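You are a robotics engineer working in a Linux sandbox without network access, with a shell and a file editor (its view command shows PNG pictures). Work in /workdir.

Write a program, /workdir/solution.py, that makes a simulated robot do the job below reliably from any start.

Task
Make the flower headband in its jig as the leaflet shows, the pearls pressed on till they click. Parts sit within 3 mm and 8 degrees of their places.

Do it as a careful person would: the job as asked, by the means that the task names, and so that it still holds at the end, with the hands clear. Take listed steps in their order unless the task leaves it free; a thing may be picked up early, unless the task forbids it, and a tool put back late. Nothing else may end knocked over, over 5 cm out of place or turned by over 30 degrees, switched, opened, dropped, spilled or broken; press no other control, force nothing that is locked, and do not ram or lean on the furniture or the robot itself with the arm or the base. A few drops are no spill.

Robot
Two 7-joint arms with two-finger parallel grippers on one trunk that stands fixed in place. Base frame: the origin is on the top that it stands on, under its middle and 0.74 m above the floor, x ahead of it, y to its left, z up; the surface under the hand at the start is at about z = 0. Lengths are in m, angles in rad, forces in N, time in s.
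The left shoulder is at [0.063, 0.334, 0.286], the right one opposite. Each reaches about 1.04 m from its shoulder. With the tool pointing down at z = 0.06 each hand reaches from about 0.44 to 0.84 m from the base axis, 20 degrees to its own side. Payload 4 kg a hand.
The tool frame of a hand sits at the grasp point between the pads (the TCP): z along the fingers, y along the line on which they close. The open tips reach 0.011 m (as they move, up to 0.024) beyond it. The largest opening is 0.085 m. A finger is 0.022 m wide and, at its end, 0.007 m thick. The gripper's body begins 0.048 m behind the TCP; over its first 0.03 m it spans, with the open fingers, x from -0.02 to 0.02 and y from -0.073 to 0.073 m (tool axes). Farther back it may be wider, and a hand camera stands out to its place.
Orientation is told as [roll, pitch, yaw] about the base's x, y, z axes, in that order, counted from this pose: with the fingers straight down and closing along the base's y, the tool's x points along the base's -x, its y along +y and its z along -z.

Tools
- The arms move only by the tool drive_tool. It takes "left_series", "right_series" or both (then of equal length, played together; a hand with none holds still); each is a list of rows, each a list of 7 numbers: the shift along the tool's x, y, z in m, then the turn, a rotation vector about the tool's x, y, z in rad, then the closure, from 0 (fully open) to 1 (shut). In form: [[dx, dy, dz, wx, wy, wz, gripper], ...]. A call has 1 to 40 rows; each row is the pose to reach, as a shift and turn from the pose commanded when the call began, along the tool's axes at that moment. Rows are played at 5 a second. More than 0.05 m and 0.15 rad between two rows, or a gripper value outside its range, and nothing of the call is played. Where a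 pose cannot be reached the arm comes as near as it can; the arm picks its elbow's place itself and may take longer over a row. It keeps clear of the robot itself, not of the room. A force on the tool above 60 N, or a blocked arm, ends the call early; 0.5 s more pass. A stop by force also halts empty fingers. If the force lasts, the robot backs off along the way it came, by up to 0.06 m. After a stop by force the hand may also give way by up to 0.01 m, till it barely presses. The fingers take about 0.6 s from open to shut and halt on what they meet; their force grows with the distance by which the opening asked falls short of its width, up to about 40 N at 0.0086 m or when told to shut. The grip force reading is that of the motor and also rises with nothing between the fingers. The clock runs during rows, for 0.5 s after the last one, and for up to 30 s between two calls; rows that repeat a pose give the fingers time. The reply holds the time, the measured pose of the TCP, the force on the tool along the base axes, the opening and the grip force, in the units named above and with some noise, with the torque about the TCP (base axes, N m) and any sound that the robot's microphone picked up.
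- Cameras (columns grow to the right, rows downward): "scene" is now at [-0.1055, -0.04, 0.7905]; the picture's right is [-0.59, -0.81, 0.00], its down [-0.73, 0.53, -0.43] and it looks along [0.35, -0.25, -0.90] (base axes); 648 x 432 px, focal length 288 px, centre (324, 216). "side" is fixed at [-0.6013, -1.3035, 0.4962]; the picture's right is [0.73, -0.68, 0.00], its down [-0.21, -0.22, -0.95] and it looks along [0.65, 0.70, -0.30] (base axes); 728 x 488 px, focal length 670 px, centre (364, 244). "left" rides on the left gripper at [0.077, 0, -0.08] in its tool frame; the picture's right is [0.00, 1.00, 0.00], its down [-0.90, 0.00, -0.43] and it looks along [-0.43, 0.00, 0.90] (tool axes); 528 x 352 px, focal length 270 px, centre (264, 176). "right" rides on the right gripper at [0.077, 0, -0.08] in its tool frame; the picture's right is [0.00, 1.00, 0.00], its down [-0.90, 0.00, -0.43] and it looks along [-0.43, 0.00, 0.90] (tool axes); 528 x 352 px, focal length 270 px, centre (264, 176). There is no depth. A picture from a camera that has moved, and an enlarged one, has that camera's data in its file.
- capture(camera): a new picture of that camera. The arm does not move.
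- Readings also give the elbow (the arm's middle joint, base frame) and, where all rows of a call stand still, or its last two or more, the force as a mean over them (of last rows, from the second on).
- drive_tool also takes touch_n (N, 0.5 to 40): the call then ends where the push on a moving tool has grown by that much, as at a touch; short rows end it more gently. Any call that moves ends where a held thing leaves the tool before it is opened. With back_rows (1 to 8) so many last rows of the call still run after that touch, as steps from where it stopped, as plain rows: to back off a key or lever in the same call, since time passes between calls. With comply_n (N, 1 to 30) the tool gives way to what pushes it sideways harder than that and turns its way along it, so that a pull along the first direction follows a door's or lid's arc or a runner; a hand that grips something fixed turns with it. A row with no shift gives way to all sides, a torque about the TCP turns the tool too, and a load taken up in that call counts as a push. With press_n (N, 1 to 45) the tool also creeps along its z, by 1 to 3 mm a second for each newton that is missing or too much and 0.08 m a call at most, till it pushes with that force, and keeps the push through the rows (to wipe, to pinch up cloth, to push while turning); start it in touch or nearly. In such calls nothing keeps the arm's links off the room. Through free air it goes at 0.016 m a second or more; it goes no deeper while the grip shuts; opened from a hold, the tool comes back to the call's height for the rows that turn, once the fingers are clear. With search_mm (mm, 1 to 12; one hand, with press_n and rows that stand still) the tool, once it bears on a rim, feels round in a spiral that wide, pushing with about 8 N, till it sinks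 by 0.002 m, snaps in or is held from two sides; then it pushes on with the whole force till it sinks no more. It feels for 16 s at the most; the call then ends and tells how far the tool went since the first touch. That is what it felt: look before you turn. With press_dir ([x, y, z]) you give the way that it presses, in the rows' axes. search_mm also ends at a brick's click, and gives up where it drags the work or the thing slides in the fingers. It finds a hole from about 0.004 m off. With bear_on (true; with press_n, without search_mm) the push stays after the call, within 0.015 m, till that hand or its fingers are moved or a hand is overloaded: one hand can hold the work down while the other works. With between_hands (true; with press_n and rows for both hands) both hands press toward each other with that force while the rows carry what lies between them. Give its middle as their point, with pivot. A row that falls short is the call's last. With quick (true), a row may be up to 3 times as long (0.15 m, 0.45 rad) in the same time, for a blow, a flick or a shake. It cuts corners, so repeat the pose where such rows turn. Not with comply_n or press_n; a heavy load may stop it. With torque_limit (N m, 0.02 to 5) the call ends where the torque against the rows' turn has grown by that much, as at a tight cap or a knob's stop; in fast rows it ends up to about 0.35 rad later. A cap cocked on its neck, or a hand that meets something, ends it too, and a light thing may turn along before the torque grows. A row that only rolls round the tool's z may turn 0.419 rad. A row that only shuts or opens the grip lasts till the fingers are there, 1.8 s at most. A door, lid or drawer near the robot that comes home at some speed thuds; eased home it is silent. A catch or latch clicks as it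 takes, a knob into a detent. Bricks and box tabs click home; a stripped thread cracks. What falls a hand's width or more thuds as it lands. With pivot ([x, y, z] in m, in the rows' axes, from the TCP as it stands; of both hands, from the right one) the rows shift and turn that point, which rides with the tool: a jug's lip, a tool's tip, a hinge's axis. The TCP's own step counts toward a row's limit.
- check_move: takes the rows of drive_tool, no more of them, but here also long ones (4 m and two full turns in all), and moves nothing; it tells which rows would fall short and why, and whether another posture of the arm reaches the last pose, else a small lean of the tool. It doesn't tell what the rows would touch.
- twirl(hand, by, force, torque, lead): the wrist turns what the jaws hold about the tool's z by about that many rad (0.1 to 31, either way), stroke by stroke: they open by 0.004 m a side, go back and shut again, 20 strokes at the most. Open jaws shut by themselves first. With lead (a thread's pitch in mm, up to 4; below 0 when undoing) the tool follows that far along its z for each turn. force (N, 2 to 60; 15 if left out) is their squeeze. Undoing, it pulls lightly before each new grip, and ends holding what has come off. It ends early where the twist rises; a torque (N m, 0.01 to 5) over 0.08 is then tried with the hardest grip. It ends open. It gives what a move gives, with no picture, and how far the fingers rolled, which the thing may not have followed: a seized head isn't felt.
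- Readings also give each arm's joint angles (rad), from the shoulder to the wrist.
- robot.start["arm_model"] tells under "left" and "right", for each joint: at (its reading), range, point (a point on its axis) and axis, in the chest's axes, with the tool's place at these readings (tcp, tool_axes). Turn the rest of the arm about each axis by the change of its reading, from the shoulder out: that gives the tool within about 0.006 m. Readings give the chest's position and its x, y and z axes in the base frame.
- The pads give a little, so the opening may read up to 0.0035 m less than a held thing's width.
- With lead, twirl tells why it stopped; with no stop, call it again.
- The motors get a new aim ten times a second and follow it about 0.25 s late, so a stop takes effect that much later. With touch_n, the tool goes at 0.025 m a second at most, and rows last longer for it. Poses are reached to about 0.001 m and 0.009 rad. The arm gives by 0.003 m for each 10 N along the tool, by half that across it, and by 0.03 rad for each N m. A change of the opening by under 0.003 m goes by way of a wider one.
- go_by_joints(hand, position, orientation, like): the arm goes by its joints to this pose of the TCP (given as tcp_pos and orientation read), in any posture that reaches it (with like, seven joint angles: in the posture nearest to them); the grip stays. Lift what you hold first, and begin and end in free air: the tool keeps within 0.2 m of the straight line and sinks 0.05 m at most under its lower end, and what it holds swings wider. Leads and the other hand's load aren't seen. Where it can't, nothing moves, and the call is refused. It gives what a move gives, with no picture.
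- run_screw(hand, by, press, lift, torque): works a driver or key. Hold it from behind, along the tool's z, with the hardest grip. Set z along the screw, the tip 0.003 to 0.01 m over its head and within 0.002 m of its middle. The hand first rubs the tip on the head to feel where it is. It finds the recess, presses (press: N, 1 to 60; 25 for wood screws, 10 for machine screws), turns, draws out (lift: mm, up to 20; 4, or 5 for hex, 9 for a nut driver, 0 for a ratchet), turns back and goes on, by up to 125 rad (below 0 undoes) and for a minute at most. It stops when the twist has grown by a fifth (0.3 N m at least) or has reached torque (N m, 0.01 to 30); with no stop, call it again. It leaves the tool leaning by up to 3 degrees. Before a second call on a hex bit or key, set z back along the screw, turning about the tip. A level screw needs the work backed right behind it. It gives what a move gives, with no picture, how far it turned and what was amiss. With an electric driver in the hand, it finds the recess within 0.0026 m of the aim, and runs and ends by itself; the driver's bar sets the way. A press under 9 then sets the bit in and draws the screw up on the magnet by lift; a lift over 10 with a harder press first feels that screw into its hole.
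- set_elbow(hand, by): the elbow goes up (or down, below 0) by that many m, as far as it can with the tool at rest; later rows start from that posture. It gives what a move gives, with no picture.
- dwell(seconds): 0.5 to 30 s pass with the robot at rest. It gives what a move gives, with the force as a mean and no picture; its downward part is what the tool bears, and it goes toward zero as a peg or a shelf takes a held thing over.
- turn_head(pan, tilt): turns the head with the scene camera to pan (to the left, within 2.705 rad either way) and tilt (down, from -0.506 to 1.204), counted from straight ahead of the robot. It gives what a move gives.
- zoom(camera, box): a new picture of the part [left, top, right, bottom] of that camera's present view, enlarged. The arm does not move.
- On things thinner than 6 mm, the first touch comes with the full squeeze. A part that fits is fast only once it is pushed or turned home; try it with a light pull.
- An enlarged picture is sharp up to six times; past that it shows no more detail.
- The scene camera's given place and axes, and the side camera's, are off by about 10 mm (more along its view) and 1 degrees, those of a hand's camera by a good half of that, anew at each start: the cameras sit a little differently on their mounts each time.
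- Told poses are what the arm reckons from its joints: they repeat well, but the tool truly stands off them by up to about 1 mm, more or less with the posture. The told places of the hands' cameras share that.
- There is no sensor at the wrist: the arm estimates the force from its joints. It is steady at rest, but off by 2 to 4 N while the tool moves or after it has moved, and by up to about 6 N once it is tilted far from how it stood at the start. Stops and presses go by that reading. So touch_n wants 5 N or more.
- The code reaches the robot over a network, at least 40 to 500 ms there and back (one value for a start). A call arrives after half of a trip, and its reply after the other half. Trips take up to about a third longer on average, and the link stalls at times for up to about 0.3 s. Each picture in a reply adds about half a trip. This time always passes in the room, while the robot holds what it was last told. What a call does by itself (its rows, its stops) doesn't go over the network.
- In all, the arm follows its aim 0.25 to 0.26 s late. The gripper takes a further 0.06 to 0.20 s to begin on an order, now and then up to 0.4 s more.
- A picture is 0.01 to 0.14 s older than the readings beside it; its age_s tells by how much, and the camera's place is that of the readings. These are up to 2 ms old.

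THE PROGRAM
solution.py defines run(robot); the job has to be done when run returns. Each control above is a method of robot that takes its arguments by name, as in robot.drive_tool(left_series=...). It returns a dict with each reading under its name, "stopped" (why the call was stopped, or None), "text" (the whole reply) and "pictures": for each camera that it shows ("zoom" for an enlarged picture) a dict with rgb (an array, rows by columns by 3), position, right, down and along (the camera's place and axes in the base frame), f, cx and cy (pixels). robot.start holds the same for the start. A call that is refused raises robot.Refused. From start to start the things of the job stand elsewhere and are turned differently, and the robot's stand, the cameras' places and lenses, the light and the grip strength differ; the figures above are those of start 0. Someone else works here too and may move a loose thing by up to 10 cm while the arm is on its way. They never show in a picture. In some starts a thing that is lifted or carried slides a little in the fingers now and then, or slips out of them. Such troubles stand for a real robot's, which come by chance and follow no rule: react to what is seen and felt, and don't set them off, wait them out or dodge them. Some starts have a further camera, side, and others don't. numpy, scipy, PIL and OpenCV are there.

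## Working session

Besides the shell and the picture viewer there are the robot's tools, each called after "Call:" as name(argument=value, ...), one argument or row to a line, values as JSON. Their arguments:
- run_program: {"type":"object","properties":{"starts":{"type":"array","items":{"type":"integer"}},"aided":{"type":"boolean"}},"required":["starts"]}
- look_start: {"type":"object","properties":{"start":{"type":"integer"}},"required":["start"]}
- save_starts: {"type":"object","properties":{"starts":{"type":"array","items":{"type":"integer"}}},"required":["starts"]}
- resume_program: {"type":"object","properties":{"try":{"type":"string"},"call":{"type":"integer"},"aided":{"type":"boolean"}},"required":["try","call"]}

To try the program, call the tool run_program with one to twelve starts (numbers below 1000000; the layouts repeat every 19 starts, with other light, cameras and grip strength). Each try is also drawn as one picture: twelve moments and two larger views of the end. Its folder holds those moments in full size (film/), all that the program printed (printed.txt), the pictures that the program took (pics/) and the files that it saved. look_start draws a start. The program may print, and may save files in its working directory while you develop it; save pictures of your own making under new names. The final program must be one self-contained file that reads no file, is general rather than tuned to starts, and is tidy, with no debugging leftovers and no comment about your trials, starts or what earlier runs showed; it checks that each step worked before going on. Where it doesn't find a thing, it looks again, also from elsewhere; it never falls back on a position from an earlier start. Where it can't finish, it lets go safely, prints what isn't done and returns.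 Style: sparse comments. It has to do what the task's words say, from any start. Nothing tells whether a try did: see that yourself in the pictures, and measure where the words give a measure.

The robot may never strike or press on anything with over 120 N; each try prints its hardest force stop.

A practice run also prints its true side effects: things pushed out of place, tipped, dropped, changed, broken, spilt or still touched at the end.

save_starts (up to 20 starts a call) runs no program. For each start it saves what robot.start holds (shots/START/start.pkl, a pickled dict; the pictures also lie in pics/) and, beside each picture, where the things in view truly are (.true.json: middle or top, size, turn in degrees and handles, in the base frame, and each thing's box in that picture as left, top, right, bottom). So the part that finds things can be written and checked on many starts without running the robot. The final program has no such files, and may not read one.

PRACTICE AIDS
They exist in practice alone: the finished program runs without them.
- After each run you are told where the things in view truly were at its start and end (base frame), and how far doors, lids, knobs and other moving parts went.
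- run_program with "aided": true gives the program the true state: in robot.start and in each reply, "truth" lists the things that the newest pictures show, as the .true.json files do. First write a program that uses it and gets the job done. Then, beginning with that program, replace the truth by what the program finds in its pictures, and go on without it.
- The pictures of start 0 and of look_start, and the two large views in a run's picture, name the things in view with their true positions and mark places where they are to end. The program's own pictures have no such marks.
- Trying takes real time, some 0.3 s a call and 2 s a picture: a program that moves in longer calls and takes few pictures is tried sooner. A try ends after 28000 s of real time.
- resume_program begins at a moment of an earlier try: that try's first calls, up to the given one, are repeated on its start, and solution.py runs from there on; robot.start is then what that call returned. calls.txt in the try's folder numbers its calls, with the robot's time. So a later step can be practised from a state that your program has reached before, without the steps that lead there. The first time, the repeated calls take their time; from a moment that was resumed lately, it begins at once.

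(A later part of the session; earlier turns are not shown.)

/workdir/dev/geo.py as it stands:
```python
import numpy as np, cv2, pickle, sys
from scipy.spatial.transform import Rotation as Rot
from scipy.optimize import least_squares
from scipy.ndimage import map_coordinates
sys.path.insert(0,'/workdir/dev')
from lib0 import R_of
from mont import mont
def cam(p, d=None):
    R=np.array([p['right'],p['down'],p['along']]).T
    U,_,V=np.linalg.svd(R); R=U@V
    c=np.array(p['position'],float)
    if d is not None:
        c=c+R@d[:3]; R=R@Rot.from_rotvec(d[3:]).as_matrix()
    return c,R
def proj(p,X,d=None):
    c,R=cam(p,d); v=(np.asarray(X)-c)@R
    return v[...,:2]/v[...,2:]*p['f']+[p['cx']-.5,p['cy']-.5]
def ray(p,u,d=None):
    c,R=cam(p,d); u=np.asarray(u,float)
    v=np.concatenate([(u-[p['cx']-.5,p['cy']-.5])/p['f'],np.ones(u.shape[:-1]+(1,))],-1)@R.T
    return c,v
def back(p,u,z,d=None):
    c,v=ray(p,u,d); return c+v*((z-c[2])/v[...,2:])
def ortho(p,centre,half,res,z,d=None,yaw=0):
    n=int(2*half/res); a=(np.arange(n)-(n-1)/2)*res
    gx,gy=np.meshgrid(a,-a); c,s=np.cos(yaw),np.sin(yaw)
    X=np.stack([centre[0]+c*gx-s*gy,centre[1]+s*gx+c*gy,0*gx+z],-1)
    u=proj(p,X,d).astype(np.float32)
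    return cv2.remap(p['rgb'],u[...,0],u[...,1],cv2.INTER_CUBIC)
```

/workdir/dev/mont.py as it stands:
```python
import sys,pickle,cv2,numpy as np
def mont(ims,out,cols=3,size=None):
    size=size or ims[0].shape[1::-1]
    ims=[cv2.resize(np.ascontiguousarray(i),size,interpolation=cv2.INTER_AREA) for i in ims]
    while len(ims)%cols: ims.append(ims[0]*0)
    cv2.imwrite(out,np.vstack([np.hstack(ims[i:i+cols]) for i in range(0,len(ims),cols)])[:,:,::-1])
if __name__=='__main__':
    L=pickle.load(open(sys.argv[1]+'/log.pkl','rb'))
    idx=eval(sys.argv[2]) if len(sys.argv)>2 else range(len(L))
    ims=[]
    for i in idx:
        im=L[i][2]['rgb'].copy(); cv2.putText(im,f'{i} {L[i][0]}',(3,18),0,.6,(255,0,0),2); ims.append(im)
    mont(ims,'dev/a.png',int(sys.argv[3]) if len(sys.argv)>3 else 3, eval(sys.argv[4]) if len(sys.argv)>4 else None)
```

View /workdir/dev/a.png

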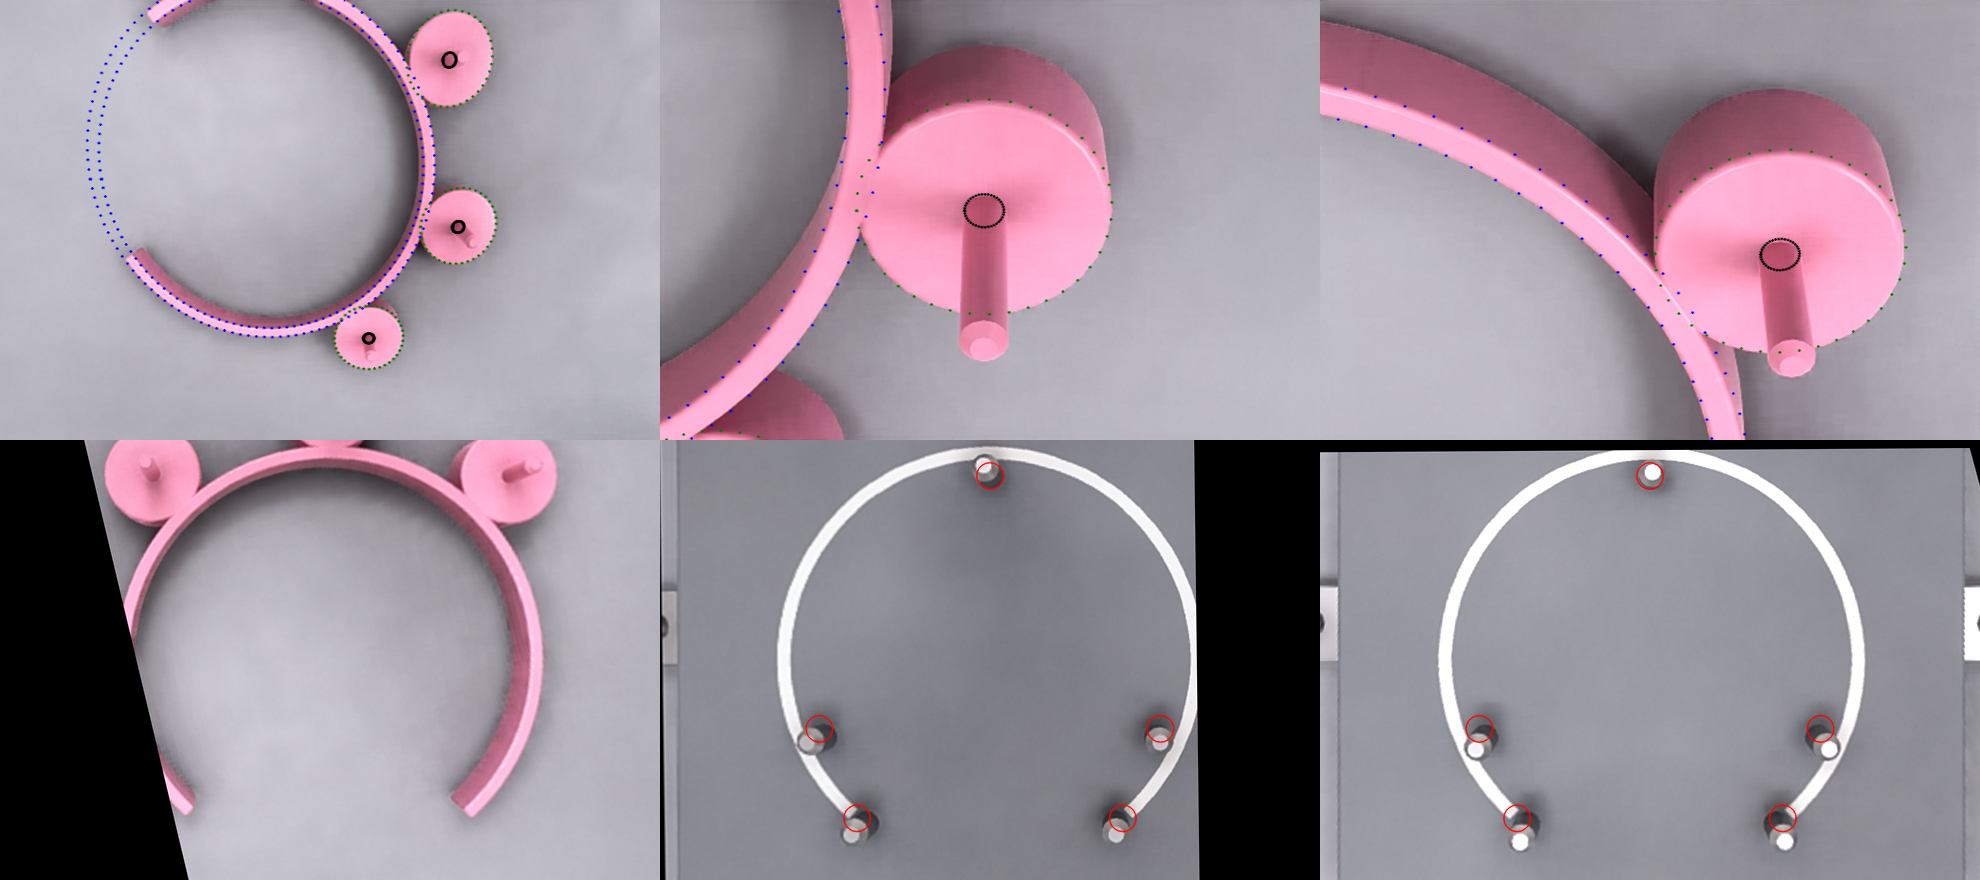

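Call:
save_starts(
  starts=[19,20,21,22,23,24,25,26,27,28,29,30,31,32,33,34,35,36,37],
)

```text
shots/19: start.pkl, pics/000_scene.true.json, pics/000_right.true.json, pics/000_left.true.json, pics/000_side.true.json
shots/20: start.pkl, pics/000_scene.true.json, pics/000_right.true.json, pics/000_left.true.json, pics/000_side.true.json
shots/21: start.pkl, pics/000_scene.true.json, pics/000_right.true.json, pics/000_left.true.json, pics/000_side.true.json
shots/22: start.pkl, pics/000_scene.true.json, pics/000_right.true.json, pics/000_left.true.json, pics/000_side.true.json
shots/23: start.pkl, pics/000_scene.true.json, pics/000_right.true.json, pics/000_left.true.json, pics/000_side.true.json
shots/24: start.pkl, pics/000_scene.true.json, pics/000_right.true.json, pics/000_left.true.json, pics/000_side.true.json
shots/25: start.pkl, pics/000_scene.true.json, pics/000_right.true.json, pics/000_left.true.json, pics/000_side.true.json
shots/26: start.pkl, pics/000_scene.true.json, pics/000_right.true.json, pics/000_left.true.json, pics/000_side.true.json
shots/27: start.pkl, pics/000_scene.true.json, pics/000_right.true.json, pics/000_left.true.json, pics/000_side.true.json
shots/28: start.pkl, pics/000_scene.true.json, pics/000_right.true.json, pics/000_left.true.json, pics/000_side.true.json
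shots/29: start.pkl, pics/000_scene.true.json, pics/000_right.true.json, pics/000_left.true.json, pics/000_side.true.json
shots/30: start.pkl, pics/000_scene.true.json, pics/000_right.true.json, pics/000_left.true.json, pics/000_side.true.json
shots/31: start.pkl, pics/000_scene.true.json, pics/000_right.true.json, pics/000_left.true.json, pics/000_side.true.json
shots/32: start.pkl, pics/000_scene.true.json, pics/000_right.true.json, pics/000_left.true.json, pics/000_side.true.json
shots/33: start.pkl, pics/000_scene.true.json, pics/000_right.true.json, pics/000_left.true.json, pics/000_side.true.json
shots/34: start.pkl, pics/000_scene.true.json, pics/000_right.true.json, pics/000_left.true.json, pics/000_side.true.json
shots/35: start.pkl, pics/000_scene.true.json, pics/000_right.true.json, pics/000_left.true.json, pics/000_side.true.json
shots/36: start.pkl, pics/000_scene.true.json, pics/000_right.true.json, pics/000_left.true.json, pics/000_side.true.json
shots/37: start.pkl, pics/000_scene.true.json, pics/000_right.true.json, pics/000_left.true.json, pics/000_side.true.json
```

```bash
cd /workdir; cat > dev/t3.py <<'EOF'
from geo import *
import json
from PIL import Image
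L=pickle.load(open('runs/005_start1/log.pkl','rb'))
d=np.array([-3.11,1.34,6.78,8.34,.44,-5.18])/1000
ims=[]
for i,X in zip(range(13,19),[[.284,-.327],[.207,-.386],[.293,-.26],[.225,-.251],[.276,-.395],[.359,-.268]]):
    im=ortho(L[i][2],X,.03,.0002,.023,d,np.radians(-97))
    for k in range(0,301,25): im[k-1,::3]=0; im[::3,k-1]=0
    ims.append(im)
mont(ims,'dev/a.png',6)
for i in range(38):
    s=pickle.load(open(f'shots/{i}/start.pkl','rb'))
    t=json.load(open(f'shots/{i}/pics/000_scene.true.json'))['things']
    if i in (0,19,1,20,6,25): print(i,[ (th['centre'],th['yaw']) for th in t[:3]], s['left_tcp_pos'],list(s['pictures']), s['pictures']['scene']['f'])
EOF
python3 dev/t3.py
```

```text
0 [([0.228, -0.189, 0.019], 165.0), ([0.179, -0.692, 0.023], -118.0), ([0.086, -0.72, 0.023], -118.0)] [0.3725, -0.054, 0.2621] ['scene', 'right', 'left', 'side'] 288.4
1 [([0.192, 0.153, 0.019], 77.0), ([0.284, -0.327, 0.023], -97.0), ([0.207, -0.386, 0.023], -97.0)] [0.5436, 0.0078, 0.3069] ['scene', 'right', 'left', 'side'] 319.9
6 [([0.031, -0.169, 0.019], -139.0), ([0.388, -0.39, 0.023], -40.0), ([0.396, -0.486, 0.023], -40.0)] [0.3735, -0.0455, 0.3428] ['scene', 'right', 'left', 'side'] 332.6
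19 [([0.228, -0.189, 0.019], 165.0), ([0.179, -0.692, 0.023], -118.0), ([0.087, -0.72, 0.023], -118.0)] [0.5423, -0.035, 0.316] ['scene', 'right', 'left', 'side'] 332.5
20 [([0.192, 0.153, 0.019], 77.0), ([0.284, -0.327, 0.023], -97.0), ([0.207, -0.386, 0.023], -97.0)] [0.5393, 0.0712, 0.3061] ['scene', 'right', 'left', 'side'] 252.7
25 [([0.031, -0.169, 0.019], -139.0), ([0.388, -0.39, 0.023], -40.0), ([0.396, -0.486, 0.023], -40.0)] [0.542, -0.0405, 0.3218] ['scene', 'right', 'left', 'side'] 293.0
```

View /workdir/dev/a.png

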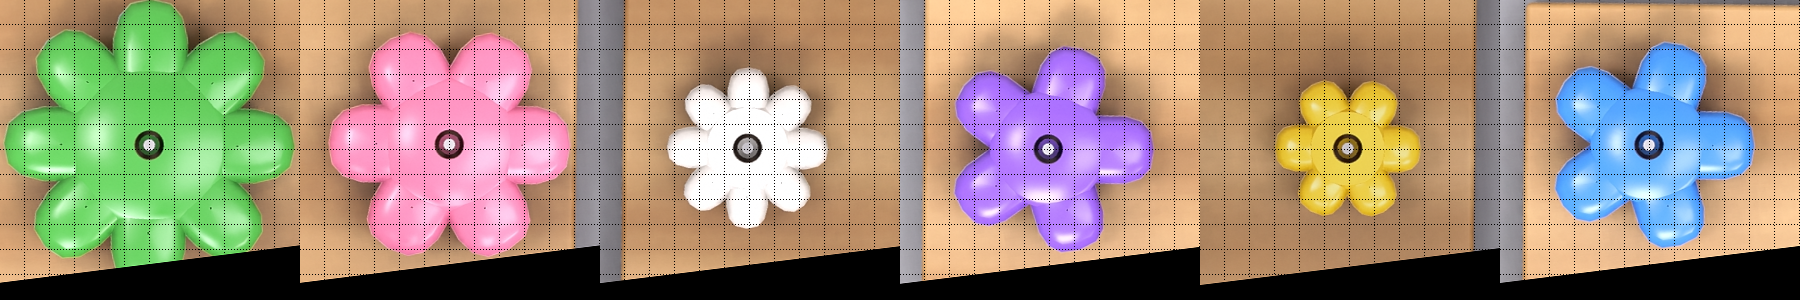

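```bash
cd /workdir; cat > dev/t4.py <<'EOF'
from geo import *
import json, collections
names=['band','green','pink','white','purple','yellow','blue','yellow','pearl','pearl','pearl']
S=collections.defaultdict(list); G=[]
for i in range(38):
    s=pickle.load(open(f'shots/{i}/start.pkl','rb'))
    for c in ('scene','left','right'):
        t=json.load(open(f'shots/{i}/pics/000_{c}.true.json'))['things']; im=s['pictures'][c]['rgb'].astype(float)
        px=im[::3,::3].reshape(-1,3); px=px[(px.min(1)>60)&(px.max(1)<250)]
        ch=np.log(px[:,[0,2]]/px[:,[1]]); m=np.zeros(2)
        for r in (.2,.12,.06,.04): m=np.median(ch[np.linalg.norm(ch-m,axis=1)<r],0)
        g=np.exp([m[0],0,m[1]]); lv=np.median(px[np.linalg.norm(ch-m,axis=1)<.04,1]); G.append([*g[[0,2]],lv])
        for n,th in zip(names,t):
            if 'box' not in th or n=='band': continue
            l,tp,r,b=th['box']
            if l<2 or tp<2 or r>im.shape[1]-3 or b>im.shape[0]-3 or r-l<9: continue
            cx,cy=(l+r)/2,(tp+b)/2; a=np.linspace(0,6.28,24); k=.27 if n!='pearl' else .15
            col=np.median(im[(cy+k*(b-tp)*np.sin(a)).astype(int),(cx+k*(r-l)*np.cos(a)).astype(int)],0)/g
            h=cv2.cvtColor(np.float32(col[None,None]/255),cv2.COLOR_RGB2HSV)[0,0]; S[n].append([(h[0]-300)%360+300 if n in('pink','white','pearl') else h[0],h[1],h[2]*255/lv])
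            if n in('yellow','pearl'):
                k=.8; col=np.median(im[np.clip(cy+k*(b-tp)*np.sin(a),0,im.shape[0]-1).astype(int),np.clip(cx+k*(r-l)*np.cos(a),0,im.shape[1]-1).astype(int)],0)/g
                h2=cv2.cvtColor(np.float32(col[None,None]/255),cv2.COLOR_RGB2HSV)[0,0]; S['wood'].append([h2[0],h2[1],h2[2]*255/lv])
                if n=='yellow': S['y-w'].append([h[0]-h2[0],h[1]-h2[1],h[2]/h2[2]])
np.set_printoptions(precision=2,suppress=True,linewidth=200)
for n,v in list(S.items())+[('gray',G)]: print(n,len(v),*np.percentile(v,[0,5,50,95,100],axis=0).T)
# petal shape
L=pickle.load(open('runs/005_start1/log.pkl','rb'))
d=np.array([-3.11,1.34,6.78,8.34,.44,-5.18])/1000
for i,X,n,hu in zip(range(13,19),[[.284,-.327],[.207,-.386],[.293,-.26],[.225,-.251],[.276,-.395],[.359,-.268]],[8,6,8,5,6,5],[120,340,None,265,48,210]):
    p=L[i][2]; h=cv2.cvtColor(cv2.resize(p['rgb'],None,fx=3,fy=3).astype(np.float32)/255,cv2.COLOR_RGB2HSV)
    m=(h[...,1]<.25)&(h[...,2]>.7) if hu is None else abs((h[...,0]-hu+180)%360-180)<(8 if hu==48 else 35)
    cs,_=cv2.findContours(m.astype(np.uint8),cv2.RETR_EXTERNAL,cv2.CHAIN_APPROX_NONE); c0=proj(p,[*X,.023],d)*3
    c=[c for c in cs if cv2.pointPolygonTest(c,tuple(map(float,c0)),False)>0][0][::5,0]; u=(c+.5)/3-.5; u=u[(u[:,1]>2)&(u[:,1]<349)]
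    P=back(p,u,.023,d)[:,:2]*1000
    def sd(x):
        q=P-x[:2]; r=np.hypot(*q.T); a=(np.arctan2(q[:,1],q[:,0])-x[2]+np.pi/n)%(2*np.pi/n)-np.pi/n
        px,py=r*np.cos(a),r*np.sin(a); R,w,r0=x[3:6]
        return np.minimum(np.hypot(np.maximum(px-(R-w),0),py)-w,r-r0)
    R=np.hypot(*(P-np.array(X)*1000).T).max()
    f=least_squares(sd,[X[0]*1000,X[1]*1000,np.radians(-97),R,.28*R,.52*R],loss='soft_l1',f_scale=.2); print(n,f.x,np.degrees(f.x[2]),f.x[4:]/f.x[3],np.percentile(abs(sd(f.x)),[50,90]))
EOF
python3 dev/t4.py
```

```text
pink 45 [324.89 330.47 338.05 342.44 346.08] [0.25 0.27 0.35 0.44 0.45] [1.25 1.31 1.4  1.49 1.54]
pearl 70 [401.69 403.35 422.38 519.33 581.97] [0.02 0.02 0.07 0.13 0.14] [1.26 1.31 1.49 1.6  1.67]
wood 148 [ 27.09  30.44  32.48  38.8  355.57] [0.02 0.39 0.48 0.53 0.57] [0.94 1.01 1.14 1.29 1.33]
green 47 [105.2  111.19 113.25 114.75 115.03] [0.32 0.51 0.55 0.57 0.57] [0.75 1.05 1.13 1.21 1.24]
white 53 [379.99 392.05 416.62 537.62 563.28] [0.02 0.02 0.05 0.1  0.14] [0.99 1.34 1.48 1.58 1.64]
purple 41 [264.38 264.79 266.51 270.07 271.04] [0.4  0.45 0.5  0.53 0.53] [1.2  1.2  1.26 1.34 1.4 ]
yellow 78 [46.65 47.72 51.84 60.51 65.33] [0.33 0.5  0.62 0.71 0.73] [1.29 1.33 1.45 1.52 1.57]
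y-w 78 [ 9.55 14.04 19.61 28.87 32.45] [-0.1   0.04  0.14  0.22  0.25] [1.04 1.11 1.26 1.47 1.55]
blue 63 [206.71 207.74 211.9  214.4  215.37] [0.46 0.52 0.59 0.63 0.64] [1.06 1.22 1.32 1.43 1.55]
gray 114 [0.85 0.98 1.01 1.08 1.12] [0.94 0.95 1.02 1.07 1.11] [135.   145.65 171.5  195.   204.  ]
8 [ 285.01 -326.98   -1.7    28.92    7.26   15.58] -97.63818056843854 [0.25 0.54] [0.11 0.28]
6 [ 208.12 -386.03   -1.7    24.41    8.     13.14] -97.6666418176574 [0.33 0.54] [0.11 0.24]
8 [ 293.4  -259.56   -1.7    16.09    4.03    8.68] -97.63973246111483 [0.25 0.54] [0.06 0.14]
5 [ 225.21 -250.66   -1.7    21.17    6.79   11.18] -97.66363609455988 [0.32 0.53] [0.1 0.2]
6 [ 276.27 -394.63   -1.7    14.6     4.59    7.76] -97.6690002287458 [0.31 0.53] [0.08 0.15]
5 [ 360.05 -267.93   -1.7    21.22    6.8    11.5 ] -97.65353273526866 [0.32 0.54] [0.09 0.21]
```

```bash
cd /workdir; cat > dev/t5.py <<'EOF'
from geo import *
ims=[]
for i in (0,2,5,6,13,14):
    s=pickle.load(open(f'shots/{i}/start.pkl','rb')); p=s['pictures']['scene']
    im=ortho(p,[.3,0],.9,.003,0,None,-np.pi/2)[100:500].copy()
    for k in range(0,600,100):
        im[:, k][::4]=(255,0,0)
    for k in range(0,400,100): im[k][::4]=(255,0,0)
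    for y in (.33,-.33): cv2.circle(im,(int(300-y/.003),int(200+.24/.003)),int(.235/.003),(0,0,255),1)
    cv2.putText(im,str(i),(5,30),0,1,(255,0,0),2); ims.append(im)
mont(ims,'dev/a.png',3)
EOF
python3 dev/t5.py
```

```text
(no output)
```

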